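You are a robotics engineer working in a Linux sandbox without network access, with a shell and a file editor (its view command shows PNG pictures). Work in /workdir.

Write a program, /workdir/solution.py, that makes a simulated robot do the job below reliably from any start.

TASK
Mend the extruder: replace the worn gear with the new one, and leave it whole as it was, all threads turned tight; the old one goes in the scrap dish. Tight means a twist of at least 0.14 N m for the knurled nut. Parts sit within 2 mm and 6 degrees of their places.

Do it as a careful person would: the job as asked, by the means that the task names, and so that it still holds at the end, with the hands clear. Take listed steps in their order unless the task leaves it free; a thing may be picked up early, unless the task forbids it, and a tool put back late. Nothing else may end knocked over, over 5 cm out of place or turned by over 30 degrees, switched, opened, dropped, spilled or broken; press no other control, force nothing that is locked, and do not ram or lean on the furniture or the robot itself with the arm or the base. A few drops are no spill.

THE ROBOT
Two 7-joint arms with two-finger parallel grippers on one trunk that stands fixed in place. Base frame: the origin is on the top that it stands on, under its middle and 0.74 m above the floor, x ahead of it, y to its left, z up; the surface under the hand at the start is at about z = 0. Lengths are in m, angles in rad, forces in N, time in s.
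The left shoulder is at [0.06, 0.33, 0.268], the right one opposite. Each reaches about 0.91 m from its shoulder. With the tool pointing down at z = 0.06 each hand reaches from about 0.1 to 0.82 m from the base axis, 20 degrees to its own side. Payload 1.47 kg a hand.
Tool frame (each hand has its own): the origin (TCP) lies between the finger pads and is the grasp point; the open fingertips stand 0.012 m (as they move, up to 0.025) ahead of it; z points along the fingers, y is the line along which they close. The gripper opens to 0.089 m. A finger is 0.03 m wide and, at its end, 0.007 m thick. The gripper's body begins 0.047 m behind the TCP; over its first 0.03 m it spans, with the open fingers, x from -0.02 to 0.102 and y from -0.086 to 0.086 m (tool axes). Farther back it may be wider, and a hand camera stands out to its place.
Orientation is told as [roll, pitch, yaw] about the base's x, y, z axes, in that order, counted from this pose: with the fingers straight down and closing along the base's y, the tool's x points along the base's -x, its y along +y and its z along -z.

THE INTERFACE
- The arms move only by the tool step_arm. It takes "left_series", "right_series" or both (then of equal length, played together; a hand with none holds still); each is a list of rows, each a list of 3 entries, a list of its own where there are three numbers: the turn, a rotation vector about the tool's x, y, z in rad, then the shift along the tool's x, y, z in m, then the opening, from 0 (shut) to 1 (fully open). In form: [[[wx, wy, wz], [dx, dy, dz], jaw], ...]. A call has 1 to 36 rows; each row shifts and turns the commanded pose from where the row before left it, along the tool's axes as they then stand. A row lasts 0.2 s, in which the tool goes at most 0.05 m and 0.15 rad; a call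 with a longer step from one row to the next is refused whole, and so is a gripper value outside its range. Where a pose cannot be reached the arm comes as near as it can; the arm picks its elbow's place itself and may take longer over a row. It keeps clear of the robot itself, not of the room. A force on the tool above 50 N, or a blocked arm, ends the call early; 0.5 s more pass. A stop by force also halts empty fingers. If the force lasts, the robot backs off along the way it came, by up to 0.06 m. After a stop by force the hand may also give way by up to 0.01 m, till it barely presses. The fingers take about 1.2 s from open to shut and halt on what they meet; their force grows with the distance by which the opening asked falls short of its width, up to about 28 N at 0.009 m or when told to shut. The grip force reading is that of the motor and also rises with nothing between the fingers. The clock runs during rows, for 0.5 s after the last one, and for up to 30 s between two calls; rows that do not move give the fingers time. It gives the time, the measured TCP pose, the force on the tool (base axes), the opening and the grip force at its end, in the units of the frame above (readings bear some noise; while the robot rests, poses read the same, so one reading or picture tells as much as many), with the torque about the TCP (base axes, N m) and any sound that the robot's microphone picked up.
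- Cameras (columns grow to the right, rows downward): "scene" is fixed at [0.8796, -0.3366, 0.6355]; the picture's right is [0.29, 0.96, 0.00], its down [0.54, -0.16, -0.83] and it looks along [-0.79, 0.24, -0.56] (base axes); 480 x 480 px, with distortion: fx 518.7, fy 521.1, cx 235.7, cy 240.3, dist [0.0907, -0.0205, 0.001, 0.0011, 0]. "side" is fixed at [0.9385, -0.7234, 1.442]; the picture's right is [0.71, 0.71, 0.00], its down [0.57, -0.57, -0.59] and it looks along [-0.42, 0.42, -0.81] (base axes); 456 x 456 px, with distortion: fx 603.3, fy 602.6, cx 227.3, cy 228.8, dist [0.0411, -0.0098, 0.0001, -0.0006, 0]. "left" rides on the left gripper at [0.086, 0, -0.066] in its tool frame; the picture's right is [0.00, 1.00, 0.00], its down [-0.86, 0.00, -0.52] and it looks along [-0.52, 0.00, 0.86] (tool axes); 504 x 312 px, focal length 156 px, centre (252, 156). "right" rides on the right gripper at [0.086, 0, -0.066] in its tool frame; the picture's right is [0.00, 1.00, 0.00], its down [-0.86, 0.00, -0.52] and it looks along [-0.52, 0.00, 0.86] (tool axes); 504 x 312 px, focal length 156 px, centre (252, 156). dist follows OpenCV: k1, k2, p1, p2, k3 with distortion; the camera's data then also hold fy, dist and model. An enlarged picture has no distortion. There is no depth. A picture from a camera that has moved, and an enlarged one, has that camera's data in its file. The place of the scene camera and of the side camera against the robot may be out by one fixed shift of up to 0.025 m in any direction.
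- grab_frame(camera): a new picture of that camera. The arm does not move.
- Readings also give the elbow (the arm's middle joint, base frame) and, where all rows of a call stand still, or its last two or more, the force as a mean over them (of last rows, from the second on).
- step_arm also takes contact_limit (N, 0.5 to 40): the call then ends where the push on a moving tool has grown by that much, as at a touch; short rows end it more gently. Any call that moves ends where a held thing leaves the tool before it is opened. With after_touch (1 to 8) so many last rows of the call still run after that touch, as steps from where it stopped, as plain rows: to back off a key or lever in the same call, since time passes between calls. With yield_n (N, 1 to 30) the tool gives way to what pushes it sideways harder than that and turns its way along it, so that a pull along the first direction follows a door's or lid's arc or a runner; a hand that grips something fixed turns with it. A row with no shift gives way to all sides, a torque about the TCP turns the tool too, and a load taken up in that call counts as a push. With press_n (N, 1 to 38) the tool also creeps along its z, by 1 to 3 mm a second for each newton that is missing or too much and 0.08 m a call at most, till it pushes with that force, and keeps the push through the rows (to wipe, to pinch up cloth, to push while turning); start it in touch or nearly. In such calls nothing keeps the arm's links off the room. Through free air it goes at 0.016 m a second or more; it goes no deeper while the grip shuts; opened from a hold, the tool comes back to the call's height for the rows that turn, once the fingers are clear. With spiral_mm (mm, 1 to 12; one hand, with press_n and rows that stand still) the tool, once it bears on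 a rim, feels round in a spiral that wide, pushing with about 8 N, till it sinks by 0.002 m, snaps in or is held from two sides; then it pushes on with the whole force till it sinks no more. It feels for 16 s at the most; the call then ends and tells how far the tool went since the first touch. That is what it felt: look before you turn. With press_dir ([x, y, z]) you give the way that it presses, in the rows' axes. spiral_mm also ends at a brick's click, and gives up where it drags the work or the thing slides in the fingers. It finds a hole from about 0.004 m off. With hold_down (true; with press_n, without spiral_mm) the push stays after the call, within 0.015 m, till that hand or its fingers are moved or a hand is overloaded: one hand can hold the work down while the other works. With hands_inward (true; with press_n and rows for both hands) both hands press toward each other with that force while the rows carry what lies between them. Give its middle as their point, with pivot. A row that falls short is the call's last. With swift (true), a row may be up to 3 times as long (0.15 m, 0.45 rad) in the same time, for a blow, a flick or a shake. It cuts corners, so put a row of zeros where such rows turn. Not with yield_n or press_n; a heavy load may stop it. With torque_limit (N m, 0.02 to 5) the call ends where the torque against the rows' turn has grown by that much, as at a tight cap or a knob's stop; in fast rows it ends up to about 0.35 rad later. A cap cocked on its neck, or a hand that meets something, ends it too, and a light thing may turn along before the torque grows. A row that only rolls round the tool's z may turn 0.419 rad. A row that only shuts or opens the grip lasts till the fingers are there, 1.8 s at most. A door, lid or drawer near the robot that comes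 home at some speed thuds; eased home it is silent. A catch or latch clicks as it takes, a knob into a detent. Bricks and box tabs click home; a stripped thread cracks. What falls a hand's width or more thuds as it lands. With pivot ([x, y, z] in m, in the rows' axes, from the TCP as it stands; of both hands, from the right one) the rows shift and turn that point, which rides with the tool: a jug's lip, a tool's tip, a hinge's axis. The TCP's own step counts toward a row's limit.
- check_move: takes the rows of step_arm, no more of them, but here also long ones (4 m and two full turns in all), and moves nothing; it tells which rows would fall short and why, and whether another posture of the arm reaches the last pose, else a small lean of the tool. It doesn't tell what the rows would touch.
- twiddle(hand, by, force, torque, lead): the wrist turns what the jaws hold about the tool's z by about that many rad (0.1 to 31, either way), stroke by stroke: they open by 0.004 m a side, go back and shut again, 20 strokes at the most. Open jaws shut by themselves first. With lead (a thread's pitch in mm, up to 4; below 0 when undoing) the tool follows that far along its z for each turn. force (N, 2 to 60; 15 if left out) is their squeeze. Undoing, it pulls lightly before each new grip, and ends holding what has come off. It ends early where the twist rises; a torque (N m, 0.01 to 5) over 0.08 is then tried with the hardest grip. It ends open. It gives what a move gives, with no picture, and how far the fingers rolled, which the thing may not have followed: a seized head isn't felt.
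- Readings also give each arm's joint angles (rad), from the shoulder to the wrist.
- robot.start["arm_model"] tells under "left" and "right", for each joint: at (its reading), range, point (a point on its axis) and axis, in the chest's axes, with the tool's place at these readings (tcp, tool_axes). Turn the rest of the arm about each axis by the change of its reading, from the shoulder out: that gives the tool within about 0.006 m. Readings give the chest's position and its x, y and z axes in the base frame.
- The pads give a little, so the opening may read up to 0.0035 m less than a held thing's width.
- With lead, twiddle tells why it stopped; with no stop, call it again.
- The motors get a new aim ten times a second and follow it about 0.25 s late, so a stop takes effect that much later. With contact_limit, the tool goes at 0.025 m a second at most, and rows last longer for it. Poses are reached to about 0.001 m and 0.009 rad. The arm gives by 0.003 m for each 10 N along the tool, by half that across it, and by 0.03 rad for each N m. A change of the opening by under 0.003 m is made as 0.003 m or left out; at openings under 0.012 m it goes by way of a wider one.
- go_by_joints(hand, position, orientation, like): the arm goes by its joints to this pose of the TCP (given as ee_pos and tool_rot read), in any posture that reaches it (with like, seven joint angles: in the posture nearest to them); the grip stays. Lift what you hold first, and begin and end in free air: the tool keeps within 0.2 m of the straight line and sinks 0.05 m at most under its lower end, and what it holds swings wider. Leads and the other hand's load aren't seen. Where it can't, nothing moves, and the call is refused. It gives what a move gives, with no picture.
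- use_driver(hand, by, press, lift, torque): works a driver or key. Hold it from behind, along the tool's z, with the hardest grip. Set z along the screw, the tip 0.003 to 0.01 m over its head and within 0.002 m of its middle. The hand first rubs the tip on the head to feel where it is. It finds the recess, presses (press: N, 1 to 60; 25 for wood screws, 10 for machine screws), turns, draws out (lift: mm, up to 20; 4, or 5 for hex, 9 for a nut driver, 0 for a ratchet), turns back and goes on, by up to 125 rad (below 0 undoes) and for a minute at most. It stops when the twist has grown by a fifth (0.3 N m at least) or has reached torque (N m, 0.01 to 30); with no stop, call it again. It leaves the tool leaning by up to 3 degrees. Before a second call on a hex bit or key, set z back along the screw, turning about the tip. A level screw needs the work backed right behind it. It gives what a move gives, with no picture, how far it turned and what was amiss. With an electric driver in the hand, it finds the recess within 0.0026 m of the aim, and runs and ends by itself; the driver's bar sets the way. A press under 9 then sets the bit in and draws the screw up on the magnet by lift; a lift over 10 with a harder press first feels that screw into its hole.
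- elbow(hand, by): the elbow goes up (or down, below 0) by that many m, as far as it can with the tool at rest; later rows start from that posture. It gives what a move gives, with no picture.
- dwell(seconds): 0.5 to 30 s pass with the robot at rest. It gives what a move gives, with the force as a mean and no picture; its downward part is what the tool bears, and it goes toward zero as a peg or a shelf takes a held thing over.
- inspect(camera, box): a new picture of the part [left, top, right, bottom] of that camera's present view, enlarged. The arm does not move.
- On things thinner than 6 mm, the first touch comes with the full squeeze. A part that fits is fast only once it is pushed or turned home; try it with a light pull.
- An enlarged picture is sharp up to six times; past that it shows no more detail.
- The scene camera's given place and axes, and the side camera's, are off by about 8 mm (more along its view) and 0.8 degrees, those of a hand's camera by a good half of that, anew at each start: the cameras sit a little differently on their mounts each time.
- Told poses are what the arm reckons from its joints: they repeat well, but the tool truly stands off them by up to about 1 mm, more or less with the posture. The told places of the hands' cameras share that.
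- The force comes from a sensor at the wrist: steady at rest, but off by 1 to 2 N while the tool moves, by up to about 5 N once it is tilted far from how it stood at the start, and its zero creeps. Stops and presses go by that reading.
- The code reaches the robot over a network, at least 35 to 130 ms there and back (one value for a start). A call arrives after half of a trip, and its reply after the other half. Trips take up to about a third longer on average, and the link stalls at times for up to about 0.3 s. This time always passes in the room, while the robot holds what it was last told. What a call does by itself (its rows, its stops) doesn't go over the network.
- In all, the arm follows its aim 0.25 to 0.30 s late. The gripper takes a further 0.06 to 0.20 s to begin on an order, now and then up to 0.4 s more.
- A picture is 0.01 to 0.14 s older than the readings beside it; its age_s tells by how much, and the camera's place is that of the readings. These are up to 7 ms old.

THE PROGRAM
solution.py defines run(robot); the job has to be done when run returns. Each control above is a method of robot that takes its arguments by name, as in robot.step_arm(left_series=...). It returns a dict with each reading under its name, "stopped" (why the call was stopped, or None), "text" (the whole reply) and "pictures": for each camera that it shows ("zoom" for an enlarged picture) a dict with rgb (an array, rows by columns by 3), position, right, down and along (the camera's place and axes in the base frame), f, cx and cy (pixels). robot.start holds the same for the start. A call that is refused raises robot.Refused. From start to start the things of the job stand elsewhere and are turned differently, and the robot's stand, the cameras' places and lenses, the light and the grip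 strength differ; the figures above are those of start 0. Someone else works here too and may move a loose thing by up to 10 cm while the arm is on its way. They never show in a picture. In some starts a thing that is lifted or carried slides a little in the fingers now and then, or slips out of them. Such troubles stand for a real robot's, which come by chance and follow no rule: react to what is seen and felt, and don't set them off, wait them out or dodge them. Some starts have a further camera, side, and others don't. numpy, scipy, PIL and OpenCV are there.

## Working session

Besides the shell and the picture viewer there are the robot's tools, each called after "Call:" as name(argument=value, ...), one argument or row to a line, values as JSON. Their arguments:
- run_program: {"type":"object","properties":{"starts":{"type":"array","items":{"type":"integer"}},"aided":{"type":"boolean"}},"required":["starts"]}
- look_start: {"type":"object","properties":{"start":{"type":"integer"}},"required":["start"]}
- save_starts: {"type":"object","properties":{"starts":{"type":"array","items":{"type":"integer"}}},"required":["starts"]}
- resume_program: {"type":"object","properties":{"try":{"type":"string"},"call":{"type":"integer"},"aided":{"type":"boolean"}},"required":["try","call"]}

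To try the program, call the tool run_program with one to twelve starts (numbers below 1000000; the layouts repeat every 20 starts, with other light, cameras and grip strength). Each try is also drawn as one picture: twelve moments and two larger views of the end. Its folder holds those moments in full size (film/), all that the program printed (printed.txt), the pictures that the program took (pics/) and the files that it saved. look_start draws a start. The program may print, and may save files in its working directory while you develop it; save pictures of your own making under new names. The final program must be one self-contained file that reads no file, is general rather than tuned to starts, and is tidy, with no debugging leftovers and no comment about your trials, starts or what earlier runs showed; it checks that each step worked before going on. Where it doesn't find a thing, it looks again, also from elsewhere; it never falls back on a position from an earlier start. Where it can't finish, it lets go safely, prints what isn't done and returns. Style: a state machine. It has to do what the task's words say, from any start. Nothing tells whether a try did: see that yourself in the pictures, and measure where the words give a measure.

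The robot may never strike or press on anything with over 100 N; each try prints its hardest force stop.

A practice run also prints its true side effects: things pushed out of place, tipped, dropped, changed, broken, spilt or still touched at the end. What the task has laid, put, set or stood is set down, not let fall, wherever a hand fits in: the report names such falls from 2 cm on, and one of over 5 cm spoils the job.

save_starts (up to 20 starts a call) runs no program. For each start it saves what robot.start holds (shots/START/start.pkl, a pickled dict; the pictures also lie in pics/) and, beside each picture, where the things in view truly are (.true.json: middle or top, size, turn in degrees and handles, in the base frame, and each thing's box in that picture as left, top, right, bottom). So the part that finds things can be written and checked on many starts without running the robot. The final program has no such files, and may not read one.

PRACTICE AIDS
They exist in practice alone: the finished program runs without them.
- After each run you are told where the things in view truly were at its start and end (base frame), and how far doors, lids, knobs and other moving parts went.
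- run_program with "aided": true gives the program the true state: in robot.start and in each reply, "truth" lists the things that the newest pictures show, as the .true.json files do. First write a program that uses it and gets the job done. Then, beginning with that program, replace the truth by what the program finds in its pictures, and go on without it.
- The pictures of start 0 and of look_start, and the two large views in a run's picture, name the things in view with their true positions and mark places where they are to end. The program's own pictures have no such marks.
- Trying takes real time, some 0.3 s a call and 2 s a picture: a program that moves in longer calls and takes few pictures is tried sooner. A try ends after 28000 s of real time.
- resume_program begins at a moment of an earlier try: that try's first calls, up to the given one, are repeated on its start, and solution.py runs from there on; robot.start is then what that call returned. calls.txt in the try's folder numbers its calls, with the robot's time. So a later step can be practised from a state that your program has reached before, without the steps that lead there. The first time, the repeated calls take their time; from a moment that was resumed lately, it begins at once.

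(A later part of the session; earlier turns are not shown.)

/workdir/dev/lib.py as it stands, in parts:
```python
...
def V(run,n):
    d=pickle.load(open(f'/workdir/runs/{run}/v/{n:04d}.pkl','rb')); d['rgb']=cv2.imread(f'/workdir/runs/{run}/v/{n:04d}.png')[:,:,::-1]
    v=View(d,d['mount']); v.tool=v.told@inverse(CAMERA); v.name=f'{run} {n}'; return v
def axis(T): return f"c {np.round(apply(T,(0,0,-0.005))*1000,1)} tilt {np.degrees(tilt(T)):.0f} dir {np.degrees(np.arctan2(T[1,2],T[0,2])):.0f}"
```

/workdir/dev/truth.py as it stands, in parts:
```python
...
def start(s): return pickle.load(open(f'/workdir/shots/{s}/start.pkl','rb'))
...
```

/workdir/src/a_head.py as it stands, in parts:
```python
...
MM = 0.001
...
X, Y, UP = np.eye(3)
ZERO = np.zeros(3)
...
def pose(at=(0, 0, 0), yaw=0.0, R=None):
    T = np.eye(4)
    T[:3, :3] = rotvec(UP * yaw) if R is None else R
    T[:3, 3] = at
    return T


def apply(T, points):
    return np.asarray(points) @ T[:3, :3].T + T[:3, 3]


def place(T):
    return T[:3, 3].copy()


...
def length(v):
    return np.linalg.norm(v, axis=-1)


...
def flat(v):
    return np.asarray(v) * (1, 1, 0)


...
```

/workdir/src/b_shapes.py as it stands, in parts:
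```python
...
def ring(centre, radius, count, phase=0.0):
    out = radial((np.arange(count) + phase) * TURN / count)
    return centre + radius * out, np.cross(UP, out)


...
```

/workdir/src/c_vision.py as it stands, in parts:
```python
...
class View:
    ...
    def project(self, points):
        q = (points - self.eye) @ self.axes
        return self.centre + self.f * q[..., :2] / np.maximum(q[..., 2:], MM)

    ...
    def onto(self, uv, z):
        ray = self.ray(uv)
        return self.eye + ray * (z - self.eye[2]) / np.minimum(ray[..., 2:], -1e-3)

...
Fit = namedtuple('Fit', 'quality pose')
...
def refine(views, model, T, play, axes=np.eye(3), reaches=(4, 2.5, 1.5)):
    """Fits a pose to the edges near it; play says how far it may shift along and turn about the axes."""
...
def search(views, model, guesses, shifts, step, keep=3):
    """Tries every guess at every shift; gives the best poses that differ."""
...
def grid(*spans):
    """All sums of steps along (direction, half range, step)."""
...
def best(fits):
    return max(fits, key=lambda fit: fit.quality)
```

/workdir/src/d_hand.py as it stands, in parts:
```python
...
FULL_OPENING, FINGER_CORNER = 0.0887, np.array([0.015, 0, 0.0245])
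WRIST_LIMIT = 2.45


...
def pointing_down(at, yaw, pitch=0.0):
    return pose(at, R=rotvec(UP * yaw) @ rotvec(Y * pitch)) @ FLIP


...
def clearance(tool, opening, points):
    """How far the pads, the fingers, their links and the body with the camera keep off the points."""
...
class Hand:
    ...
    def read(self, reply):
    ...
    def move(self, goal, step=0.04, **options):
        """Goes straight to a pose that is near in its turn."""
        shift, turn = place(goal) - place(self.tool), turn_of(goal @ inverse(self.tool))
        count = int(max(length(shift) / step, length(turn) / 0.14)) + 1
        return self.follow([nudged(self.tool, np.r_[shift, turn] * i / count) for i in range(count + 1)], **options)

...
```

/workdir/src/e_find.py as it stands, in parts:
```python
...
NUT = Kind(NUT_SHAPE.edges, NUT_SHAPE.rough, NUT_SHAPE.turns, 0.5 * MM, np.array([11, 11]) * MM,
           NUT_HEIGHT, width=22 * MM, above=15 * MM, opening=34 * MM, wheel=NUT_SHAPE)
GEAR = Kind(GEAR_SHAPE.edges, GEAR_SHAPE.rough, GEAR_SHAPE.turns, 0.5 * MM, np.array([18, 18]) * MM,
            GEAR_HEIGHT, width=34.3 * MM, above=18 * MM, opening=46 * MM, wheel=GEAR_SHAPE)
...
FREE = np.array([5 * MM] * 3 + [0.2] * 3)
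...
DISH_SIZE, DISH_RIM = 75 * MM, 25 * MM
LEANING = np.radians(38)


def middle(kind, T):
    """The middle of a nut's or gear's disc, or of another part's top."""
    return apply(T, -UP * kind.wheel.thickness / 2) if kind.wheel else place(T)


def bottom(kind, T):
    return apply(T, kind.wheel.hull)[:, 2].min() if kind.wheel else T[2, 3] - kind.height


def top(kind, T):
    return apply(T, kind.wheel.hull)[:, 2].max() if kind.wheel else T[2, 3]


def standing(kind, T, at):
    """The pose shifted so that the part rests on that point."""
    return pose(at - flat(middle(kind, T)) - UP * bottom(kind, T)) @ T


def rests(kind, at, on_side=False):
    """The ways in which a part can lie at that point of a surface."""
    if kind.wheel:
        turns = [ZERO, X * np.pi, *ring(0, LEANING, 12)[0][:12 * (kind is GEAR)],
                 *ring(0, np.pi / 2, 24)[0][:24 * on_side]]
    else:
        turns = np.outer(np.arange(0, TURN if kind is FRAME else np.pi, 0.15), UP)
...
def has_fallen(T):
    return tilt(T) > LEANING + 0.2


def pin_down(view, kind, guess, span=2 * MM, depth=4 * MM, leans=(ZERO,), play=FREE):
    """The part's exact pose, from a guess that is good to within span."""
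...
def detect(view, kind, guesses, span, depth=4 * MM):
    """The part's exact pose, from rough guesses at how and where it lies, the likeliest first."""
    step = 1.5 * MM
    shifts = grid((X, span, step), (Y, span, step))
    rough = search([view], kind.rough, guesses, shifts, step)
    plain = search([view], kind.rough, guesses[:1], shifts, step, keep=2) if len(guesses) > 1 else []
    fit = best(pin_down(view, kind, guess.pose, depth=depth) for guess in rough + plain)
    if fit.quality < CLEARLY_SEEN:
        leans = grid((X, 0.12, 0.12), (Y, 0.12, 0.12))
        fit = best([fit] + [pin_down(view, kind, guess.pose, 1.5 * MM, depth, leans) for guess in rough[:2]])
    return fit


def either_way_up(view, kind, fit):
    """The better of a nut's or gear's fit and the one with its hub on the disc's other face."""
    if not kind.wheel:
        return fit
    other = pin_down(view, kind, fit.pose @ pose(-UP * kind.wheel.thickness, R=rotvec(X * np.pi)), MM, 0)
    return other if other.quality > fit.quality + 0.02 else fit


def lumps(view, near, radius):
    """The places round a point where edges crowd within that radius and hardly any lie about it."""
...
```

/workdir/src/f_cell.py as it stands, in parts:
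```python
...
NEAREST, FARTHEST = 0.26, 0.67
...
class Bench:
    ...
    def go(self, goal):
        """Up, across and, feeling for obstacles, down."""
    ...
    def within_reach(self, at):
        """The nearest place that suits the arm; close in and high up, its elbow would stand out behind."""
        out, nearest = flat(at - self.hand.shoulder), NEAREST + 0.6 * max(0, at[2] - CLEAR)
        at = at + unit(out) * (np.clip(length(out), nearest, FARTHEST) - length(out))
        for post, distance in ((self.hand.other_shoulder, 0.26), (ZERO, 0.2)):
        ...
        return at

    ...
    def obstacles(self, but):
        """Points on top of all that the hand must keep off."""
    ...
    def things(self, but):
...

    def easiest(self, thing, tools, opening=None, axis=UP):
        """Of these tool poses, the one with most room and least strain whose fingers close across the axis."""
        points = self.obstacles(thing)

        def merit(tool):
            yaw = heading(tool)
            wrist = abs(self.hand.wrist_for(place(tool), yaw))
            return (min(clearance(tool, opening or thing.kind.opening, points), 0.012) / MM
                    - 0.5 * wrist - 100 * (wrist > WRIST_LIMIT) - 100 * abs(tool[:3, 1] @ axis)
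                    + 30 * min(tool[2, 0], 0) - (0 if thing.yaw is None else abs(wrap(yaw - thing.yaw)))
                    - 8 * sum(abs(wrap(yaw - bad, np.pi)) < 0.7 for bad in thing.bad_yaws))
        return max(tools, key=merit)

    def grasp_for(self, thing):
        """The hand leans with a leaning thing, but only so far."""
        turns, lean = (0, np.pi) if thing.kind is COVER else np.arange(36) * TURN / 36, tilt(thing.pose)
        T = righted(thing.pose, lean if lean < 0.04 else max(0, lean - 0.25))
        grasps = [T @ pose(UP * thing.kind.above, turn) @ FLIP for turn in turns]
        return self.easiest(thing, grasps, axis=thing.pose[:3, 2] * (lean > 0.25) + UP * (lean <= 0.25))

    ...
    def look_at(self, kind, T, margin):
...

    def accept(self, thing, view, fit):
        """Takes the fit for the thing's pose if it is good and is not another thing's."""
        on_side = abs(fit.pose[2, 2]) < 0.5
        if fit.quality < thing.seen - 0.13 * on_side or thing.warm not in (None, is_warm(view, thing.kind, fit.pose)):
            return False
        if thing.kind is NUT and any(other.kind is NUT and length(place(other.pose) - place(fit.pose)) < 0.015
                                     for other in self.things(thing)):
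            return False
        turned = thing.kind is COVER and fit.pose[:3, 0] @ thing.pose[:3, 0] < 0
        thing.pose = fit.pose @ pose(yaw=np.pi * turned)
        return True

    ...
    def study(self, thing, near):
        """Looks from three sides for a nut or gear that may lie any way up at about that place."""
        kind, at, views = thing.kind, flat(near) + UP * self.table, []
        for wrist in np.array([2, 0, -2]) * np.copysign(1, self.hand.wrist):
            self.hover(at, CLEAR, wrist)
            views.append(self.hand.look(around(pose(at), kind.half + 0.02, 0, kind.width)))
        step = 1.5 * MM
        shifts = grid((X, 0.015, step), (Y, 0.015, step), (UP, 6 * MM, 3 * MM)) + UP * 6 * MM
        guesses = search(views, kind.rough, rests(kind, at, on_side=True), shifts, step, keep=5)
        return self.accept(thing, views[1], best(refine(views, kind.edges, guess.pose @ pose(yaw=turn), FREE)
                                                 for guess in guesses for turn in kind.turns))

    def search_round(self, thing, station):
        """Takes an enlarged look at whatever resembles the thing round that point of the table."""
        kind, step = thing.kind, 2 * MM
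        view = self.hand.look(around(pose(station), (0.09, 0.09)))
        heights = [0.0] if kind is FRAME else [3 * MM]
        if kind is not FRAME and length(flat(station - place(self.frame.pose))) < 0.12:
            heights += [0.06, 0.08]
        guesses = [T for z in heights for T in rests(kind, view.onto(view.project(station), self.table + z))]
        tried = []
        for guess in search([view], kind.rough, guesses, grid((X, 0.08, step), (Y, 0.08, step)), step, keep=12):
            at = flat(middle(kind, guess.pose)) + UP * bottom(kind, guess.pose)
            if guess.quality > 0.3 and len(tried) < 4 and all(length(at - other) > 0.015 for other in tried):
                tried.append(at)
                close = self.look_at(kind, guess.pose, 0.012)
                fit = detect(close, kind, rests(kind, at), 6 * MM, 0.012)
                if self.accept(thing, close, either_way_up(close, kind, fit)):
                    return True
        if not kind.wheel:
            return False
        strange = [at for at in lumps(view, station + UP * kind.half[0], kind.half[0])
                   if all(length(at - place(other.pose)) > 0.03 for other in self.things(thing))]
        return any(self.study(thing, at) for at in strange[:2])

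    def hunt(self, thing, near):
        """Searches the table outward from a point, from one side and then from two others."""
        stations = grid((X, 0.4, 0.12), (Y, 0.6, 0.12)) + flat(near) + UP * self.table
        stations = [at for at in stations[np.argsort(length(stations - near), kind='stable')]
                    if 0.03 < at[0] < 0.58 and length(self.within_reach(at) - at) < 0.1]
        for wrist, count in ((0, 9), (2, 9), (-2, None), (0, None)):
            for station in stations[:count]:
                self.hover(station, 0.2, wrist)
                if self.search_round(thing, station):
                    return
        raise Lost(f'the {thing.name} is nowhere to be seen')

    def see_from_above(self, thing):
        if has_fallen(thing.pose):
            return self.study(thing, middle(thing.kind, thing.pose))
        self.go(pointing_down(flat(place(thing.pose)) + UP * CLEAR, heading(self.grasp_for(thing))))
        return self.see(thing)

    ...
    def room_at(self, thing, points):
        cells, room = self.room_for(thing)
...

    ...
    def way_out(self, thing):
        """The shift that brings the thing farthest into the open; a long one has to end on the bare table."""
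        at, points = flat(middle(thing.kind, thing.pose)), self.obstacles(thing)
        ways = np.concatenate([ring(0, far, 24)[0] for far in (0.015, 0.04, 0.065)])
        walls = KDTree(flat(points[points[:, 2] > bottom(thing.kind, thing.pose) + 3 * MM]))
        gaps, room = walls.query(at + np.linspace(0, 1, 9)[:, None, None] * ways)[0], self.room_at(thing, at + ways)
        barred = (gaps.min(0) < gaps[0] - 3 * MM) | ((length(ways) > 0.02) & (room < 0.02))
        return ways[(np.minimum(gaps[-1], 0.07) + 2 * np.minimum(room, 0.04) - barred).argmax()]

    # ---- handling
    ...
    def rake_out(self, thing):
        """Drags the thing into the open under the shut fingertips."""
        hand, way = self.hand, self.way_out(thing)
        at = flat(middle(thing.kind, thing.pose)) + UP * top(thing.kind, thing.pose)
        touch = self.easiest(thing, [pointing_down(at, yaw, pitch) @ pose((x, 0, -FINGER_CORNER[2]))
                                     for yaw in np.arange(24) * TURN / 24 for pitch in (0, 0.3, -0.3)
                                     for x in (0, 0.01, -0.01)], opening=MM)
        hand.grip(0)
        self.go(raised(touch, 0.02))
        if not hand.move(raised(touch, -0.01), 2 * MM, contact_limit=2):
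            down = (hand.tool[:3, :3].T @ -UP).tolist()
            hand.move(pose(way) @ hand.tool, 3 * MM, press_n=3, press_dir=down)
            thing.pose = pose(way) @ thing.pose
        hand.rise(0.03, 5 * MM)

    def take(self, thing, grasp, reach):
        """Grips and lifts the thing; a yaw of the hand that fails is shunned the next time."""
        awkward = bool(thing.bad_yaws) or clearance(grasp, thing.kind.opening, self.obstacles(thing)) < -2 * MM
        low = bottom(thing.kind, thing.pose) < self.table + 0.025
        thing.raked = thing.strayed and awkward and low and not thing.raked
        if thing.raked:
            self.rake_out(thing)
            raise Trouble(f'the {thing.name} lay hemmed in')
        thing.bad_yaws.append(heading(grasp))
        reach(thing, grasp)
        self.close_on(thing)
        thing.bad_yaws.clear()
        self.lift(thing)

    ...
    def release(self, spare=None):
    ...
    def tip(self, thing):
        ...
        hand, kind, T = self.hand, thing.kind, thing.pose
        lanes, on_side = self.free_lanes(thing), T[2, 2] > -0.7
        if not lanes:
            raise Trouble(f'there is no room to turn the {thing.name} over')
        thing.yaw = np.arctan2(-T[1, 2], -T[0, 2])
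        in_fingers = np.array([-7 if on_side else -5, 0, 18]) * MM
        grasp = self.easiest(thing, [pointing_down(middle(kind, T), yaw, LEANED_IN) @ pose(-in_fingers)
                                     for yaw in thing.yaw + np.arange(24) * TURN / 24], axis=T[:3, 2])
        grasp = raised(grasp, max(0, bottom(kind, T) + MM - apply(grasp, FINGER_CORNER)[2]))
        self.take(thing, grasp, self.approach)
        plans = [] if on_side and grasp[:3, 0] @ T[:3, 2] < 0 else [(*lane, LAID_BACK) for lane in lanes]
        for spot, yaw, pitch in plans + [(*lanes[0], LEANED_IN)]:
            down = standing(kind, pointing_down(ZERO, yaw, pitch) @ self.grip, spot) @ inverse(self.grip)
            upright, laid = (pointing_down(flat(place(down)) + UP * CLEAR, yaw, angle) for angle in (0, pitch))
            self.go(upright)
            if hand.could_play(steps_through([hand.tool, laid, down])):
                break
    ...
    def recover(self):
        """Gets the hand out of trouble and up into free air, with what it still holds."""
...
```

```bash
cd /workdir; cp -r src dev/src_before_reach; python3 - <<'EOF'
import re
def sub(f,a,b):
    s=open(f).read(); assert s.count(a)==1,(f,a,s.count(a)); open(f,'w').write(s.replace(a,b))
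e='src/e_find.py'; f='src/f_cell.py'; d='src/d_hand.py'
sub(e,'''LEANING = np.radians(38)
''','''LEANING = np.radians(38)
LIKELY_TILTS = ((np.pi, 1), (LEANING, 12))
ALL_TILTS = (*LIKELY_TILTS, (0.33, 6), (1.1, 18), (np.pi / 2, 24), (2.04, 18), (2.45, 12), (2.8, 6))
''')
sub(e,'''def bottom(kind, T):
    return apply(T, kind.wheel.hull)[:, 2].min() if kind.wheel else T[2, 3] - kind.height


def top(kind, T):
    return apply(T, kind.wheel.hull)[:, 2].max() if kind.wheel else T[2, 3]


def standing(kind, T, at):
    """The pose shifted so that the part rests on that point."""
    return pose(at - flat(middle(kind, T)) - UP * bottom(kind, T)) @ T


def rests(kind, at, on_side=False):
    """The ways in which a part can lie at that point of a surface."""
    if kind.wheel:
        turns = [ZERO, X * np.pi, *ring(0, LEANING, 12)[0][:12 * (kind is GEAR)],
                 *ring(0, np.pi / 2, 24)[0][:24 * on_side]]
''','''def foot(kind, T):
    """The point under the part's middle at the height of its lowest point."""
    return flat(middle(kind, T)) + UP * (apply(T, kind.wheel.hull)[:, 2].min() if kind.wheel else T[2, 3] - kind.height)


def crown(kind, T):
    return flat(middle(kind, T)) + UP * (apply(T, kind.wheel.hull)[:, 2].max() if kind.wheel else T[2, 3])


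def standing(kind, T, at):
    """The pose shifted so that the part rests on that point."""
    return pose(at - foot(kind, T)) @ T


def rests(kind, at, tilts=ALL_TILTS):
    """The ways in which a part can lie at that point; tilts are angles, each with its number of directions."""
    if kind.wheel:
        turns = [ZERO, *np.concatenate([ring(0, angle, count)[0] for angle, count in tilts])]
''')
sub(e,'''    rough = search([view], kind.rough, guesses, shifts, step)
    plain''','''    rough = search([view], kind.rough, guesses, shifts, step, keep=4)
    plain''')
sub(f,'''        if fit.quality < thing.seen - 0.13 * on_side or''','''        if fit.quality < thing.seen - 0.23 * on_side or''')
sub(f,'''        """Looks from three sides for a nut or gear that may lie any way up at about that place."""
        kind, at, views = thing.kind, flat(near) + UP * self.table, []
''','''        """Looks from three sides for a nut or gear that may lie any way up with its foot at about that place."""
        kind, at, views = thing.kind, flat(near) + UP * max(self.table, near[2] - 0.012), []
''')
sub(f,'''(UP, 6 * MM, 3 * MM)) + UP * 6 * MM
        guesses = search(views, kind.rough, rests(kind, at, on_side=True), shifts, step, keep=5)''','''(UP, 9 * MM, 3 * MM)) + UP * 9 * MM
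        guesses = search(views, kind.rough, rests(kind, at), shifts, step, keep=5)''')
s=open(f).read()
a=s.index('        guesses = [T for z in heights'); b=s.index('    def hunt(')
s=s[:a]+'''        guesses = [T for z in heights
                   for T in rests(kind, view.onto(view.project(station), self.table + z), LIKELY_TILTS)]
        tried, doubtful = [], []
        for guess in search([view], kind.rough, guesses, grid((X, 0.08, step), (Y, 0.08, step)), step, keep=20):
            at = foot(kind, guess.pose)
            if guess.quality > 0.3 and len(tried) < 5 and all(length(at - other) > 0.015 for other in tried):
                tried.append(at)
                close = self.look_at(kind, guess.pose, 0.012)
                fit = either_way_up(close, kind, detect(close, kind, rests(kind, at), 9 * MM, 0.012))
                if not has_fallen(fit.pose) and self.accept(thing, close, fit):
                    return True
                if fit.quality > 0.38:
                    doubtful.append(foot(kind, fit.pose))
        if not kind.wheel:
            return False
        doubtful += [at - UP * kind.half[0] for at in lumps(view, station + UP * kind.half[0], kind.half[0])]
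        strange = [at for at in doubtful if all(length(at - place(other.pose)) > 0.03 for other in self.things(thing))]
        return any(self.study(thing, at) for at in strange[:3])

'''+s[b:]
open(f,'w').write(s)
sub(f,'''            return self.study(thing, middle(thing.kind, thing.pose))''','''            return self.study(thing, foot(thing.kind, thing.pose))''')
sub(f,'''        at, points = flat(middle(thing.kind, thing.pose)), self.obstacles(thing)
        ways = np.concatenate([ring(0, far, 24)[0] for far in (0.015, 0.04, 0.065)])
        walls = KDTree(flat(points[points[:, 2] > bottom(thing.kind, thing.pose) + 3 * MM]))
        gaps, room = walls.query(at + np.linspace(0, 1, 9)[:, None, None] * ways)[0], self.room_at(thing, at + ways)
        barred = (gaps.min(0) < gaps[0] - 3 * MM) | ((length(ways) > 0.02) & (room < 0.02))
        return ways[(np.minimum(gaps[-1], 0.07) + 2 * np.minimum(room, 0.04) - barred).argmax()]
''','''        at, points = foot(thing.kind, thing.pose), self.obstacles(thing)
        ways = np.concatenate([ring(0, far, 24)[0] for far in (0.015, 0.04, 0.065)])
        walls = KDTree(flat(points[points[:, 2] > at[2] + 3 * MM]))
        gaps = walls.query(flat(at) + np.linspace(0, 1, 9)[:, None, None] * ways)[0]
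        room, beyond = self.room_at(thing, at + ways), [length(self.within_reach(end) - end) for end in at + ways]
        barred = (gaps.min(0) < np.minimum(gaps[0] - 3 * MM, 0.05)) | ((length(ways) > 0.02) & (room < 0.02))
        return ways[(np.minimum(gaps[-1], 0.07) + 2 * np.minimum(room, 0.04) - 3 * np.array(beyond) - barred).argmax()]
''')
sub(f,'''        hand, way = self.hand, self.way_out(thing)
        at = flat(middle(thing.kind, thing.pose)) + UP * top(thing.kind, thing.pose)
''','''        hand, way, at = self.hand, self.way_out(thing), crown(thing.kind, thing.pose)
''')
sub(f,'''for pitch in (0, 0.3, -0.3)
''','''for pitch in (0, 0.3, -0.3, 0.6)
''')
sub(f,'''        awkward = bool(thing.bad_yaws) or clearance(grasp, thing.kind.opening, self.obstacles(thing)) < -2 * MM
        low = bottom(thing.kind, thing.pose) < self.table + 0.025
''','''        awkward = bool(thing.bad_yaws) or self.leeway(grasp, thing.kind.opening, self.obstacles(thing)) < -2 * MM
        low = foot(thing.kind, thing.pose)[2] < self.table + 0.025
''')
sub(f,'''max(0, bottom(kind, T) + MM - apply''','''max(0, foot(kind, T)[2] + MM - apply''')
sub(f,'''    def easiest(self''','''    def leeway(self, tool, opening, points):
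        """How far the hand keeps off the points, and its wrist inside the arm's reach."""
        wrist = apply(tool, -UP * HAND_LENGTH)
        return min(clearance(tool, opening, points), FARTHEST + 0.03 - length(flat(wrist - self.hand.shoulder)),
                   length(flat(wrist - self.hand.other_shoulder)) - 0.2)

    def easiest(self''')
sub(f,'''(min(clearance(tool, opening or''','''(min(self.leeway(tool, opening or''')
sub(f,'''        return self.easiest(thing, grasps, axis=thing.pose[:3, 2] * (lean > 0.25) + UP * (lean <= 0.25))''','''        return self.easiest(thing, grasps, axis=thing.pose[:3, 2] if lean > 0.25 else UP)''')
sub(d,'''WRIST_LIMIT = 2.45
''','''HAND_LENGTH, WRIST_LIMIT = 0.27, 2.45
''')
EOF
grep -n "bottom(\|top(" src/*.py; python3 - <<'EOF'
import pickle,numpy as np,glob
d=pickle.load(open(sorted(glob.glob('/workdir/shots/*/start.pkl'))[0],'rb'))
m=d['arm_model']['left']
print(m)
EOF
```

```text
{'at': [0.48642, 0.08447, 0.16965, 1.68232, -0.01449, 1.37567, -2.4843], 'range': [[-3.05433, 3.05433], [-2.02458, 2.05949], [-3.05433, 3.05433], [-0.05236, 3.15905], [-3.05433, 3.05433], [-1.65806, 3.10669], [-3.05433, 3.05433]], 'point': [[0.06, 0.33, 0.0], [0.06, 0.33, 0.0], [0.0819, 0.3184, 0.292], [0.1233, 0.2865, 0.2876], [0.4017, 0.0727, 0.2973], [0.4017, 0.0727, 0.2973], [0.4618, 0.0262, 0.2004]], 'axis': [[0.0, 0.0, -1.0], [0.4674, 0.884, 0.0], [-0.0746, 0.0395, -0.9964], [0.6094, 0.7928, -0.0142], [-0.7762, 0.6001, 0.1936], [0.6117, 0.7911, -0.0001], [-0.0003, 0.0003, 1.0]], 'slides': [False, False, False, False, False, False, False], 'tcp': [0.4619, 0.0261, 0.0506], 'tool_axes': [[-1.0, 0.0009, -0.0003], [0.0009, 1.0, -0.0003], [0.0003, -0.0003, -1.0]]}
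```

```bash
cd /workdir; python3 - <<'EOF'
def sub(f,a,b):
    s=open(f).read(); assert s.count(a)==1,(f,a,s.count(a)); open(f,'w').write(s.replace(a,b))
e='src/e_find.py'; f='src/f_cell.py'; d='src/d_hand.py'
sub(d,'HAND_LENGTH, WRIST_LIMIT = 0.27','HAND_LENGTH, WRIST_LIMIT = 0.25')
sub(e,'''LIKELY_TILTS = ((np.pi, 1), (LEANING, 12))
ALL_TILTS = (*LIKELY_TILTS, (0.33, 6), (1.1, 18), (np.pi / 2, 24), (2.04, 18), (2.45, 12), (2.8, 6))
''','''TILTS = ((np.pi, 1), (LEANING, 12), (0.33, 6), (1.1, 18), (np.pi / 2, 24), (2.04, 18), (2.45, 12), (2.8, 6))
''')
sub(e,'tilts=ALL_TILTS','tilts=TILTS')
sub(f,'''        guesses = [T for z in heights
                   for T in rests(kind, view.onto(view.project(station), self.table + z), LIKELY_TILTS)]
''','''        likely = TILTS[:2 if kind is GEAR else 1]
        guesses = [T for z in heights for T in rests(kind, view.onto(view.project(station), self.table + z), likely)]
''')
EOF
(cat src/[a-g]_*.py dev/log.py dev/x_drop.py; echo "WHAT='g';N=5;SEED=2;DISH=0") > solution.py; python3 -c "import ast;ast.parse(open('solution.py').read())"; python3 -m pyflakes solution.py 2>&1 | head
```

```text
python3.13: No module named pyflakes
```

Call:
run_program(
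  starts=[20,22,23,26],
  aided=true,
)

```text
start 20: the program ran to its end; ended at 819 s after 433 calls; force stops 0; side effects: none; picture: runs/040_start20/film.png
truly, at the start (base frame, m): extruder middle [0.271, -0.154, 0.045], turned 110.0 degrees; new gear middle [0.434, 0.093, 0.015], turned 76.0 degrees; extruder cover middle [0.269, -0.15, 0.08], turned 110.0 degrees; knurled nut middle [0.282, -0.185, 0.09], turned 110.0 degrees; knurled nut middle [0.257, -0.115, 0.09], turned 110.0 degrees; worn gear middle [0.267, -0.145, 0.067], turned 110.0 degrees; scrap dish top [0.332, 0.079, 0.01], turned 135.0 degrees; parts board middle [0.409, 0.098, 0.009], turned 87.0 degrees; scrap dish middle [0.332, 0.079, 0.017], turned -45.0 degrees
truly, at the end (base frame, m): extruder middle [0.271, -0.154, 0.045], turned 110.0 degrees; new gear middle [0.417, -0.085, 0.009], turned 53.0 degrees; extruder cover middle [0.269, -0.15, 0.08], turned 110.0 degrees; knurled nut middle [0.282, -0.185, 0.09], turned 110.0 degrees; knurled nut middle [0.257, -0.115, 0.09], turned 110.0 degrees; worn gear middle [0.267, -0.145, 0.067], turned 110.0 degrees; scrap dish top [0.332, 0.079, 0.01], turned 135.0 degrees; scrap dish middle [0.332, 0.079, 0.017], turned -45.0 degrees; parts board middle [0.409, 0.098, 0.009], turned 87.0 degrees
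  got new gear after 17 s [ -0.32  -0.03 -18.23] [0]
drop 0 new gear at [ 0.314 -0.185  0.145] t 70 [([0.449, -0.145, 0.009], 180)]
    tip new gear tilt 180 at [ 0.448 -0.145 -0.001]
    trouble the new gear did not lie well in the fingers
  got new gear after 245 s [ -0.06  -0.01 -18.59] [0]
drop 1 new gear at [ 0.26  -0.079  0.145] t 328 [([0.454, -0.07, 0.009], 180)]
    tip new gear tilt 180 at [ 0.453 -0.07  -0.001]
    trouble the new gear did not lie well in the fingers
  got new gear after 172 s [  0.3   -0.04 -18.04] [0]
drop 2 new gear at [ 0.225 -0.139  0.145] t 510 [([0.131, -0.167, 0.009], 180)]
    tip new gear tilt 180 at [ 0.13  -0.167 -0.001]
    rake [0.017 0.063 0.   ]
    trouble the new gear lay hemmed in
    tip new gear tilt 180 at [ 0.131 -0.165 -0.   ]
  got new gear after 191 s [ -0.48   0.02 -17.98] [0]
drop 3 new gear at [ 0.283 -0.087  0.145] t 713 [([0.288, -0.065, 0.01], 38)]
    rake [0.063 0.017 0.   ]
    trouble the new gear lay hemmed in
  got new gear after 53 s [  0.06  -0.05 -18.58] [0]
drop 4 new gear at [ 0.345 -0.207  0.145] t 780 [([0.345, -0.207, 0.009], 0)]
  got new gear after 23 s [  0.55  -0.01 -18.09] [0]

start 22: the program ran to its end; ended at 697 s after 359 calls; force stops 0; side effects: none; picture: runs/040_start22/film.png
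truly, at the start (base frame, m): extruder middle [0.281, -0.217, 0.045], turned 120.0 degrees; new gear middle [0.33, 0.055, 0.015], turned -75.0 degrees; extruder cover middle [0.279, -0.214, 0.08], turned 120.0 degrees; knurled nut middle [0.297, -0.246, 0.09], turned 120.0 degrees; knurled nut middle [0.26, -0.182, 0.09], turned 120.0 degrees; worn gear middle [0.276, -0.209, 0.067], turned 120.0 degrees; scrap dish top [0.258, 0.008, 0.01], turned 8.0 degrees; scrap dish middle [0.258, 0.008, 0.017], turned -172.0 degrees; parts board middle [0.303, 0.05, 0.009], turned 103.0 degrees
truly, at the end (base frame, m): extruder middle [0.281, -0.217, 0.045], turned 120.0 degrees; new gear middle [0.384, -0.375, 0.009], turned -15.0 degrees; extruder cover middle [0.279, -0.214, 0.08], turned 120.0 degrees; knurled nut middle [0.297, -0.246, 0.09], turned 120.0 degrees; knurled nut middle [0.26, -0.182, 0.09], turned 120.0 degrees; worn gear middle [0.276, -0.209, 0.067], turned 120.0 degrees; scrap dish top [0.258, 0.008, 0.01], turned 8.0 degrees; scrap dish middle [0.258, 0.008, 0.017], turned -172.0 degrees; parts board middle [0.303, 0.05, 0.009], turned 103.0 degrees; orange t-shirt middle [0.285, 0.466, 0.026], its own corners (two of the hem, then the upper outer ends) [[0.374, 0.419, 0.002], [0.257, 0.537, 0.002], [0.238, 0.515, 0.016], [0.307, 0.392, 0.001]], the middle of its top edge [0.177, 0.53, 0.008], 20% lying open
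  got new gear after 19 s [  0.68   0.13 -18.5 ] [0]
drop 0 new gear at [ 0.322 -0.267  0.145] t 76 [([0.384, -0.375, 0.009], 180)]
    LOST the new gear is nowhere to be seen

start 23: the program ran to its end; ended at 796 s after 433 calls; force stops 0; side effects: new gear on the floor; picture: runs/040_start23/film.png
truly, at the start (base frame, m): extruder middle [0.381, -0.181, 0.045], turned 105.0 degrees; new gear middle [0.389, 0.016, 0.015], turned -85.0 degrees; extruder cover middle [0.38, -0.177, 0.08], turned 105.0 degrees; knurled nut middle [0.389, -0.212, 0.09], turned 105.0 degrees; knurled nut middle [0.37, -0.141, 0.09], turned 105.0 degrees; worn gear middle [0.378, -0.171, 0.067], turned 105.0 degrees; scrap dish top [0.264, 0.047, 0.01], turned -112.0 degrees; parts board middle [0.305, 0.03, 0.009], turned 68.0 degrees; scrap dish middle [0.264, 0.047, 0.017], turned 68.0 degrees
truly, at the end (base frame, m): extruder middle [0.381, -0.181, 0.045], turned 105.0 degrees; new gear middle [1.015, -0.34, -0.731], turned 63.0 degrees; extruder cover middle [0.38, -0.177, 0.08], turned 105.0 degrees; knurled nut middle [0.389, -0.212, 0.09], turned 105.0 degrees; knurled nut middle [0.37, -0.141, 0.09], turned 105.0 degrees; worn gear middle [0.378, -0.171, 0.067], turned 105.0 degrees; scrap dish top [0.264, 0.047, 0.01], turned -112.0 degrees; orange t-shirt middle [0.285, 0.466, 0.026], its own corners (two of the hem, then the upper outer ends) [[0.374, 0.419, 0.002], [0.257, 0.537, 0.002], [0.238, 0.515, 0.016], [0.307, 0.392, 0.001]], the middle of its top edge [0.177, 0.53, 0.008], 20% lying open
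  got new gear after 38 s [  0.29  -0.32 -17.8 ] [0]
drop 0 new gear at [ 0.425 -0.118  0.145] t 95 [([1.015, -0.34, -0.731], 180)]
    LOST the new gear is nowhere to be seen

start 26: the program crashed; ended at 251 s after 163 calls; force stops 0; side effects: none; picture: runs/040_start26/film.png
truly, at the start (base frame, m): extruder middle [0.267, -0.045, 0.045], turned -179.0 degrees; new gear middle [0.353, 0.145, 0.01], turned 147.0 degrees; extruder cover middle [0.263, -0.045, 0.08], turned -179.0 degrees; knurled nut middle [0.3, -0.045, 0.09], turned -179.0 degrees; knurled nut middle [0.226, -0.046, 0.09], turned -179.0 degrees; worn gear middle [0.257, -0.046, 0.067], turned -179.0 degrees; scrap dish top [0.168, 0.084, 0.009], turned 33.0 degrees; parts board middle [0.246, 0.15, 0.009], turned 93.0 degrees; scrap dish middle [0.168, 0.083, 0.016], turned -147.0 degrees
truly, at the end (base frame, m): extruder middle [0.267, -0.045, 0.045], turned -179.0 degrees; new gear middle [0.264, -0.083, 0.027], turned -6.0 degrees; extruder cover middle [0.263, -0.045, 0.08], turned -179.0 degrees; knurled nut middle [0.3, -0.045, 0.09], turned -179.0 degrees; knurled nut middle [0.226, -0.046, 0.09], turned -179.0 degrees; worn gear middle [0.257, -0.046, 0.067], turned -179.0 degrees; scrap dish top [0.168, 0.084, 0.009], turned 33.0 degrees; scrap dish middle [0.168, 0.084, 0.016], turned -147.0 degrees; parts board middle [0.246, 0.15, 0.009], turned 93.0 degrees; orange t-shirt middle [0.235, 0.566, 0.026], its own corners (two of the hem, then the upper outer ends) [[0.324, 0.519, 0.002], [0.207, 0.637, 0.002], [0.188, 0.615, 0.016], [0.258, 0.492, 0.001]], the middle of its top edge [0.127, 0.63, 0.008], 20% lying open
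    trouble the new gear did not lie well in the fingers
  got new gear after 98 s [  0.35  -0.22 -18.59] [0]
drop 0 new gear at [ 0.265 -0.021  0.145] t 151 [([0.289, 0.035, 0.01], 38)]
    trouble the new gear did not lie well in the fingers
  got new gear after 60 s [  0.13  -0.24 -17.81] [0]
drop 1 new gear at [ 0.31  -0.083  0.145] t 223 [([0.285, -0.148, 0.009], 0)]
  got new gear after 22 s [  0.55  -0.17 -18.33] [0]
Traceback (most recent call last):
  File "solution.py", line 1687, in run
    drop(j,rng,k,(0.7,1.5)); k+=1
    ~~~~^^^^^^^^^^^^^^^^^^^
  File "solution.py", line 1676, in drop
    b.go(pointing_down(at,yaw,pitch))
    ~~~~^^^^^^^^^^^^^^^^^^^^^^^^^^^^^
  File "solution.py", line 730, in go
    hand.travel(over)
    ~~~~~~~~~~~^^^^^^
  File "solution.py", line 477, in travel
    self.follow([tool(*way) for way in np.linspace(a, b, int(max(far / 0.04, turn / 0.14)) + 2)])
    ~~~~~~~~~~~^^^^^^^^^^^^^^^^^^^^^^^^^^^^^^^^^^^^^^^^^^^^^^^^^^^^^^^^^^^^^^^^^^^^^^^^^^^^^^^^^^
  File "solution.py", line 439, in follow
    return self.play(steps_through(poses), **options)
           ~~~~~~~~~^^^^^^^^^^^^^^^^^^^^^^^^^^^^^^^^^
  File "solution.py", line 433, in play
    raise Trouble(self.stopped)
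<run_path>.Trouble: stopped in row 21 (right hand): the held thing left the tool; the commanded pose is now the measured one
```

```bash
cd /workdir; dev/lg 040_start20 70 330 150 | grep -v "^ *[0-9.]* \. " | grep -v "detect\|False q0.[012]" | head -60; echo; dev/lg 040_start22 70 700 150 | grep -v "^ *[0-9.]* \. " | grep -v "detect\|False q0.[012]" | head -40;  echo; dev/lg 040_start26 40 220 150 | grep -v "^ *[0-9.]* \. " | grep -v "detect\|False q0.[012]" | head -40
```

```text
 70.4 GET new gear
 73.7 HUNT new gear [ 0.3142 -0.1848 0.141 ]
 77.7 accept new gear v27 False q0.32 [ 277.68 -184.24 29.64] yaw -0.6 tilt [-11.6 35.1]
 87.2 STUDY [ 0.0942 -0.2848 -0.0004]
 122.5 STUDY [ 0.3302 0.0352 -0.0004]
 143.3 STUDY [ 0.4142 0.0352 -0.0004]
 169.4 STUDY [ 0.4488 -0.1455 0.0005]
 181.8 accept new gear v54 True q0.94 [ 448.68 -144.9 -0.83] yaw 176.6 tilt [0. 0.]
 181.8 STUDY [ 0.4487 -0.1449 -0.0008]
 196.8 accept new gear v57 True q0.95 [ 448.42 -145. -0.61] yaw 176.6 tilt [0. 0.]
 196.8 TIP [ 448.42 -145. -0.61] yaw 176.6 tilt [0. 0.]
 196.8 lanes 10 [(array([ 0.39 , -0.155 , -0.0004]), np.float64(0.8682549132702932))]
 215.7 grip new gear v59 True q0.75 [ 3.5 -0.06 -28.95] yaw -13.4 tilt [-11.3 -0.1] | at [ 447.98 -145.42 18.88]
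 238.3 TIPPED [ 387.44 -158. 17.52] yaw 47.2 tilt [-36.7 -43. ]
 238.3 STUDY [ 0.39 -0.155 -0.0004]
 247.6 HUNT new gear [ 0.39 -0.155 0.0182]
 258.0 accept new gear v64 True q1.00 [ 414.64 -124.51 17.2 ] yaw 5.0 tilt [16.8 30.7]
 262.0 accept new gear v65 True q0.99 [ 414.4 -124.45 16.77] yaw 5.0 tilt [16.8 30.7]
 270.1 accept new gear v66 True q0.70 [ 414.18 -124.16 16.83] yaw 4.9 tilt [16.8 30.7]
 274.6 grip new gear v67 True q0.65 [ 0.21 -0.03 -18.23] yaw -58.1 tilt [22.6 0.4] | at [ 414.31 -123.87 36.72]
 274.6 grip new gear v68 True q0.65 [ 0.24 -0.01 -18.26] yaw -58.1 tilt [22.6 0.4] | at [ 414.21 -123.83 36.59]
 274.6 spot new gear [ 0.415 -0.085 -0.0004]
 290.0 grip new gear v69 True q0.72 [ 0.26 -0.02 -18.29] yaw -58.1 tilt [22.6 0.4] | at [413.56 -86.06 51.55]
 296.5 accept new gear v70 True q1.00 [415.42 -85.01 16.8 ] yaw 29.5 tilt [-0.1 0. ]
 296.5 TROUBLE the new gear did not lie well in the fingers
 296.5 STATE recover 0 min elbow x 0.0661
 302.8 accept new gear v71 True q0.99 [415.47 -85.28 17.24] yaw 29.5 tilt [-0. 0.1]
 310.9 accept new gear v72 True q0.93 [415.47 -85.06 16.72] yaw 29.5 tilt [-0. 0.]
 315.4 grip new gear v73 True q0.73 [ -0.15 -0.02 -18.5 ] yaw -59.7 tilt [-0.2 0.1] | at [415.14 -85.05 36.71]
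 315.4 grip new gear v74 True q0.80 [ -0.06 -0.01 -18.59] yaw -59.8 tilt [-0.2 0.2] | at [415.1 -84.92 36.54]
 327.7 GET new gear

 76.3 GET new gear
 80.0 accept new gear v23 False q0.30 [ 325.78 -269.07 148.34] yaw 4.1 tilt [6.6 7.2]
 80.0 HUNT new gear [ 0.3221 -0.2673 0.141 ]
 84.4 accept new gear v25 False q0.31 [ 274.92 -204.91 31.86] yaw 2.9 tilt [-19.5 -10.1]
 84.4 accept new gear v26 False q0.32 [ 290.91 -232.25 75.89] yaw 0.0 tilt [35.8 0.2]
 84.4 accept new gear v27 False q0.32 [ 307.77 -266.11 88.91] yaw 8.4 tilt [-1.2 0.8]
 94.0 STUDY [ 0.3844 -0.3728 0.0004]
 106.4 accept new gear v32 False q0.43 [ 383.71 -373.8 -0.27] yaw 175.2 tilt [ 0.4 -0.5]
 106.4 STUDY [ 0.3821 -0.3733 -0.0019]
 121.3 accept new gear v35 True q0.61 [ 384.1 -372.8 -1.28] yaw 175.3 tilt [-0.3 0.2]
 121.3 STUDY [ 0.3841 -0.3728 -0.0014]
 135.7 accept new gear v38 False q0.44 [ 383.86 -371.84 -0.31] yaw 175.4 tilt [ 0.1 -0. ]
 135.7 HUNT new gear [ 0.3841 -0.3728 0.0027]
 147.4 accept new gear v46 False q0.30 [ 318.81 -270.15 65.57] yaw 0.4 tilt [-1.6 0.5]
 161.1 accept new gear v49 False q0.30 [ 281.09 -214.87 28.68] yaw 1.3 tilt [2.2 0.8]
 161.1 accept new gear v50 False q0.33 [ 295.9 -240.45 87.38] yaw -1.1 tilt [-1.3 -1.5]
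 161.1 accept new gear v51 False q0.32 [ 302.83 -239.81 25.08] yaw -5.3 tilt [-18.5 30. ]
 174.9 STUDY [ 0.2481 -0.0328 -0.0019]
 201.8 STUDY [ 0.2421 -0.0328 -0.0019]
 222.6 STUDY [ 0.2841 0.0312 -0.0019]
 248.4 STUDY [ 0.2949 -0.2253 -0.0039]
 267.1 STUDY [ 0.3861 -0.3528 -0.0019]
 282.1 accept new gear v81 False q0.34 [ 384.66 -368.26 3.79] yaw 175.4 tilt [0.2 0.8]
 301.3 accept new gear v91 False q0.36 [ 294.49 -214.37 14.45] yaw 5.6 tilt [-17.8 -9.5]
 314.3 accept new gear v97 False q0.37 [ 296.25 -220.67 15.35] yaw 7.6 tilt [-35.6 -12.9]
 314.3 accept new gear v98 False q0.32 [ 306.5 -193.27 65.56] yaw 10.3 tilt [-30.3 -17.3]
 314.3 accept new gear v99 False q0.35 [ 307.19 -167.38 97.67] yaw 9.1 tilt [-30. -17.9]
 314.3 accept new gear v100 False q0.36 [ 259.05 -181.75 93.28] yaw 0.2 tilt [-1.2 -1.9]
 327.9 STUDY [ 0.2841 0.0312 -0.0019]
 358.2 accept new gear v115 False q0.32 [ 259.74 -181.93 100.35] yaw 9.0 tilt [-4.2 -3. ]
 372.3 accept new gear v121 False q0.32 [ 277.52 -188.4 63.99] yaw 16.1 tilt [17.5 30.9]
 372.3 STUDY [ 0.2421 -0.0328 -0.0019]
 401.9 STUDY [ 0.2201 -0.1868 -0.0019]
 458.9 STUDY [ 0.2881 -0.2728 -0.0019]
 480.7 accept new gear v152 False q0.34 [ 330.5 -271.47 71. ] yaw 5.5 tilt [ 0.3 34.9]
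 494.1 accept new gear v156 False q0.32 [ 281.64 -210.58 23.84] yaw 8.2 tilt [18.5 9.4]
 494.1 accept new gear v157 False q0.32 [ 290.31 -231.98 67.95] yaw 6.3 tilt [37. 2.3]
 494.1 accept new gear v158 False q0.32 [ 302.09 -229.53 6.15] yaw 1.2 tilt [-11.6 36.2]
 508.3 STUDY [ 0.2481 -0.0328 -0.0019]
 536.2 STUDY [ 0.2421 -0.0328 -0.0019]

 42.1 GET new gear
 42.1 HUNT new gear [0.2626 0.1303 0.006 ]
 55.3 accept new gear v24 False q0.38 [287.46 -7.39 76.64] yaw 5.4 tilt [ -0.3 -35.6]
 55.3 accept new gear v25 False q0.30 [288.74 0.03 85.76] yaw -4.5 tilt [ 18.7 -29.4]
 55.3 accept new gear v26 False q0.35 [285.36 -24.96 30.35] yaw 10.6 tilt [ -0.2 -35.8]
 55.3 accept new gear v27 False q0.36 [272.33 -40.47 13.46] yaw 2.1 tilt [ 0.3 -34.9]
 69.3 accept new gear v31 True q0.64 [357.36 142.6 13.33] yaw -0.5 tilt [-8.2 24.5]
 75.1 accept new gear v32 False q0.34 [357.1 146.38 9.39] yaw 2.0 tilt [10.7 -7.4]
 75.1 HUNT new gear [0.3579 0.1409 0.0098]
 79.5 accept new gear v34 True q0.97 [358.23 143.36 16.35] yaw 1.5 tilt [34.7 -3.4]
 92.6 accept new gear v35 True q0.71 [357.69 143.43 16.39] yaw 1.5 tilt [34.7 -3.6]
 96.7 grip new gear v36 True q0.64 [ -0.94 -0.2 -18.61] yaw 9.3 tilt [22.6 -0.2] | at [357.88 142.63 37.14]
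 96.7 grip new gear v37 True q0.65 [ -0.93 -0.21 -18.62] yaw 9.2 tilt [22.6 -0.2] | at [357.84 142.57 36.8 ]
 96.7 spot new gear [ 0.345 -0.165 -0.0006]
 115.6 grip new gear v38 True q0.70 [ -0.92 -0.21 -18.61] yaw 9.2 tilt [22.6 -0.2] | at [ 346.51 -164.98 51.52]
 122.0 accept new gear v39 True q0.95 [ 345.7 -164.79 16.57] yaw -146.3 tilt [-0. 0.2]
 122.0 TROUBLE the new gear did not lie well in the fingers
 122.0 STATE recover 0 min elbow x -0.014
 127.8 accept new gear v40 True q1.00 [ 345.71 -165.17 16.5 ] yaw -146.3 tilt [0. 0.1]
 135.5 accept new gear v41 True q0.90 [ 345.53 -164.76 16.36] yaw -146.3 tilt [-0.1 0.2]
 139.7 grip new gear v42 True q0.77 [ 0.34 -0.23 -18.58] yaw 10.0 tilt [ 0.2 -0.4] | at [ 345.39 -164.81 36.59]
 139.7 grip new gear v43 True q0.78 [ 0.35 -0.22 -18.59] yaw 10.0 tilt [ 0.2 -0.4] | at [ 345.38 -164.81 36.48]
 151.2 GET new gear
 154.8 accept new gear v44 False q0.31 [275.56 -19.23 144.61] yaw 0.2 tilt [ 6.6 -0.2]
 154.8 HUNT new gear [ 0.2649 -0.0207 0.141 ]
 159.0 accept new gear v46 True q0.96 [289.9 28.97 16.3 ] yaw 8.4 tilt [ -0.1 -34.8]
 162.5 accept new gear v47 True q0.84 [289.68 28.9 16.19] yaw 8.5 tilt [ -0.1 -34.9]
 170.3 accept new gear v48 True q0.68 [289.53 29.39 16.35] yaw 8.3 tilt [ -0.1 -34.8]
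 175.3 grip new gear v49 True q0.65 [ 0.61 -0.11 -18.92] yaw 101.4 tilt [22.6 1.6] | at [289.76 28.74 36.22]
 175.3 grip new gear v50 True q0.65 [ 0.37 -0.12 -18.68] yaw 101.4 tilt [22.6 1.6] | at [289.76 28.92 36.41]
 175.3 spot new gear [ 0.345 -0.165 -0.0006]
 186.8 grip new gear v51 True q0.71 [ 0.6 -0.09 -18.92] yaw 101.4 tilt [22.6 1.7] | at [ 345.29 -165.67 52.04]
 193.0 accept new gear v52 True q0.99 [ 345.75 -165.92 16.37] yaw 172.9 tilt [ 0.1 -0. ]
 193.0 TROUBLE the new gear did not lie well in the fingers
 193.0 STATE recover 0 min elbow x -0.0309
 198.9 accept new gear v53 True q1.00 [ 345.53 -165.66 16.58] yaw 172.8 tilt [0.1 0. ]
 206.9 accept new gear v54 True q0.95 [ 345.67 -165.75 16.24] yaw 172.8 tilt [0.1 0. ]
 211.2 grip new gear v55 True q0.78 [ 0.13 -0.24 -17.82] yaw 100.2 tilt [ 0.3 -0.8] | at [ 345.88 -166.29 37.1 ]
 211.2 grip new gear v56 True q0.81 [ 0.13 -0.24 -17.81] yaw 100.2 tilt [ 0.3 -0.9] | at [ 345.89 -166.29 37.12]
```

```bash
cd /workdir; python3 - <<'EOF'
def sub(f,a,b):
    s=open(f).read(); assert s.count(a)==1,(f,a,s.count(a)); open(f,'w').write(s.replace(a,b))
f='src/f_cell.py'
sub(f,'''        return self.accept(thing, views[1], best(refine(views, kind.edges, guess.pose @ pose(yaw=turn), FREE)
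                                                 for guess in guesses for turn in kind.turns))
''','''        T = best(refine(views, kind.edges, guess.pose @ pose(yaw=turn), FREE)
                 for guess in guesses for turn in kind.turns).pose
        qualities = [pin_down(view, kind, T, MM, 0).quality for view in views]
        return self.accept(thing, views[np.argmax(qualities)], Fit(np.median(qualities), T))
''')
sub('dev/x_drop.py','''    b.go(pointing_down(at,yaw,pitch))
    thing.strayed=True; b.release(); thing.pose=pose(at); h.move(pointing_down(at,yaw))
''','''    try:
        b.go(pointing_down(at,yaw,pitch))
        thing.strayed=True; b.release(); thing.pose=pose(at); h.move(pointing_down(at,yaw))
    except Trouble as e: print('   real slip',e); b.recover()
''')
EOF
cat > dev/t16.py <<'EOF'
exec(open('/workdir/dev/lib.py').read())
def study(views,kind,at):
    step = 1.5 * MM
    shifts = grid((X, 0.015, step), (Y, 0.015, step), (UP, 9 * MM, 3 * MM)) + UP * 9 * MM
    guesses = search(views, kind.rough, rests(kind, at), shifts, step, keep=5)
    return best(refine(views, kind.edges, guess.pose @ pose(yaw=turn), FREE) for guess in guesses for turn in kind.turns)
for run,n,kind,at in (('031_start29',10,NUT,(0.402,0,0)),('031_start29',17,NUT,(0.48,-0.275,0)),('033_start29',10,NUT,(0.3998,-0.2711,0)),
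    ('038_start23',85,GEAR,(0.094,0.145,0)),('039_start26',84,GEAR,(0.255,0.0233,0)),('039_start23',38,GEAR,(0.4068,-0.1424,0)),('039_start23',53,GEAR,(0.4048,-0.1224,0)),('039_start26',58,GEAR,(0.305,0,0)),('039_start26',70,GEAR,(0.229,0,0)),('039_start26',58,NUT,(0.305,0,0)),('039_start26',70,NUT,(0.229,0,0)),('039_start23',56,NUT,(0.3068,0.0496,0)),
    ('040_start22',32,GEAR,(0.3844,-0.3728,0)),('040_start22',38,GEAR,(0.3844,-0.3728,0)),('040_start22',81,GEAR,(0.3861,-0.3528,0))):
    views=[V(run,n+i) for i in (-1,0,1)]; at=np.array(at,float)
    t=time.time(); f=study(views,kind,at)
    print(run,n,f'q {f.quality:.2f}',np.round([pin_down(v,kind,f.pose,MM,0).quality for v in views],2),axis(f.pose),f'{time.time()-t:.1f}s')
EOF
python3 dev/t16.py
```

```text
031_start29 10 q 0.66 [0.7  0.74 0.72] c [401.5   1.4  10.9] tilt 91 dir -147 5.5s
031_start29 17 q 0.67 [0.64 0.72 0.74] c [ 480.2 -275.1   10.8] tilt 91 dir -81 5.4s
033_start29 10 q 0.73 [0.79 0.88 0.7 ] c [ 399.9 -270.5    4.7] tilt 179 dir 48 5.3s
038_start23 85 q 0.58 [1. 1. 1.] c [ 85.5 147.3   6.2] tilt 179 dir 118 6.3s
039_start26 84 q 0.38 [0.58 0.55 0.76] c [256.1  26.9  17.4] tilt 91 dir -140 6.2s
039_start23 38 q 0.74 [0.66 0.91 0.68] c [ 405.3 -142.9   22.1] tilt 155 dir -99 6.1s
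039_start23 53 q 0.25 [0.26 0.31 0.39] c [ 406.6 -137.7   21. ] tilt 179 dir -0 5.7s
039_start26 58 q 0.19 [0.17 0.33 0.17] c [292.8  -2.5  32.6] tilt 140 dir 92 5.6s
039_start26 70 q 0.10 [0.12 0.13 0.1 ] c [235.1 -15.8  24.9] tilt 38 dir 90 5.9s
039_start26 58 q 0.22 [0.18 0.33 0.27] c [313.5  -9.8   8.4] tilt 18 dir -81 5.1s
039_start26 70 q 0.18 [0.27 0.19 0.23] c [244.4  10.3  21.9] tilt 37 dir 56 5.1s
039_start23 56 q 0.25 [0.31 0.31 0.31] c [300.7  60.1  14.2] tilt 38 dir 175 5.4s
040_start22 32 q 0.58 [1.   0.93 1.  ] c [ 383.8 -372.9    3.9] tilt 180 dir 158 6.1s
040_start22 38 q 0.62 [0.3  0.92 1.  ] c [ 383.9 -372.8    3.6] tilt 180 dir -152 6.0s
040_start22 81 q 0.34 [0.21 0.24 1.  ] c [ 384.5 -368.3    8.8] tilt 179 dir 89 5.7s
```

```bash
cd /workdir; sed -i 's/thing.seen - 0.23 \* on_side/thing.seen - 0.13 * on_side/; s/qualities = \[pin_down(view, kind, T, MM, 0).quality/qualities = [pin_down(view, kind, T).quality/' src/f_cell.py; (cat src/[a-g]_*.py dev/log.py dev/x_drop.py; echo "WHAT='g';N=4;SEED=2;DISH=0") > solution.py; python3 -c "import ast;ast.parse(open('solution.py').read())"
```

```text
(no output)
```

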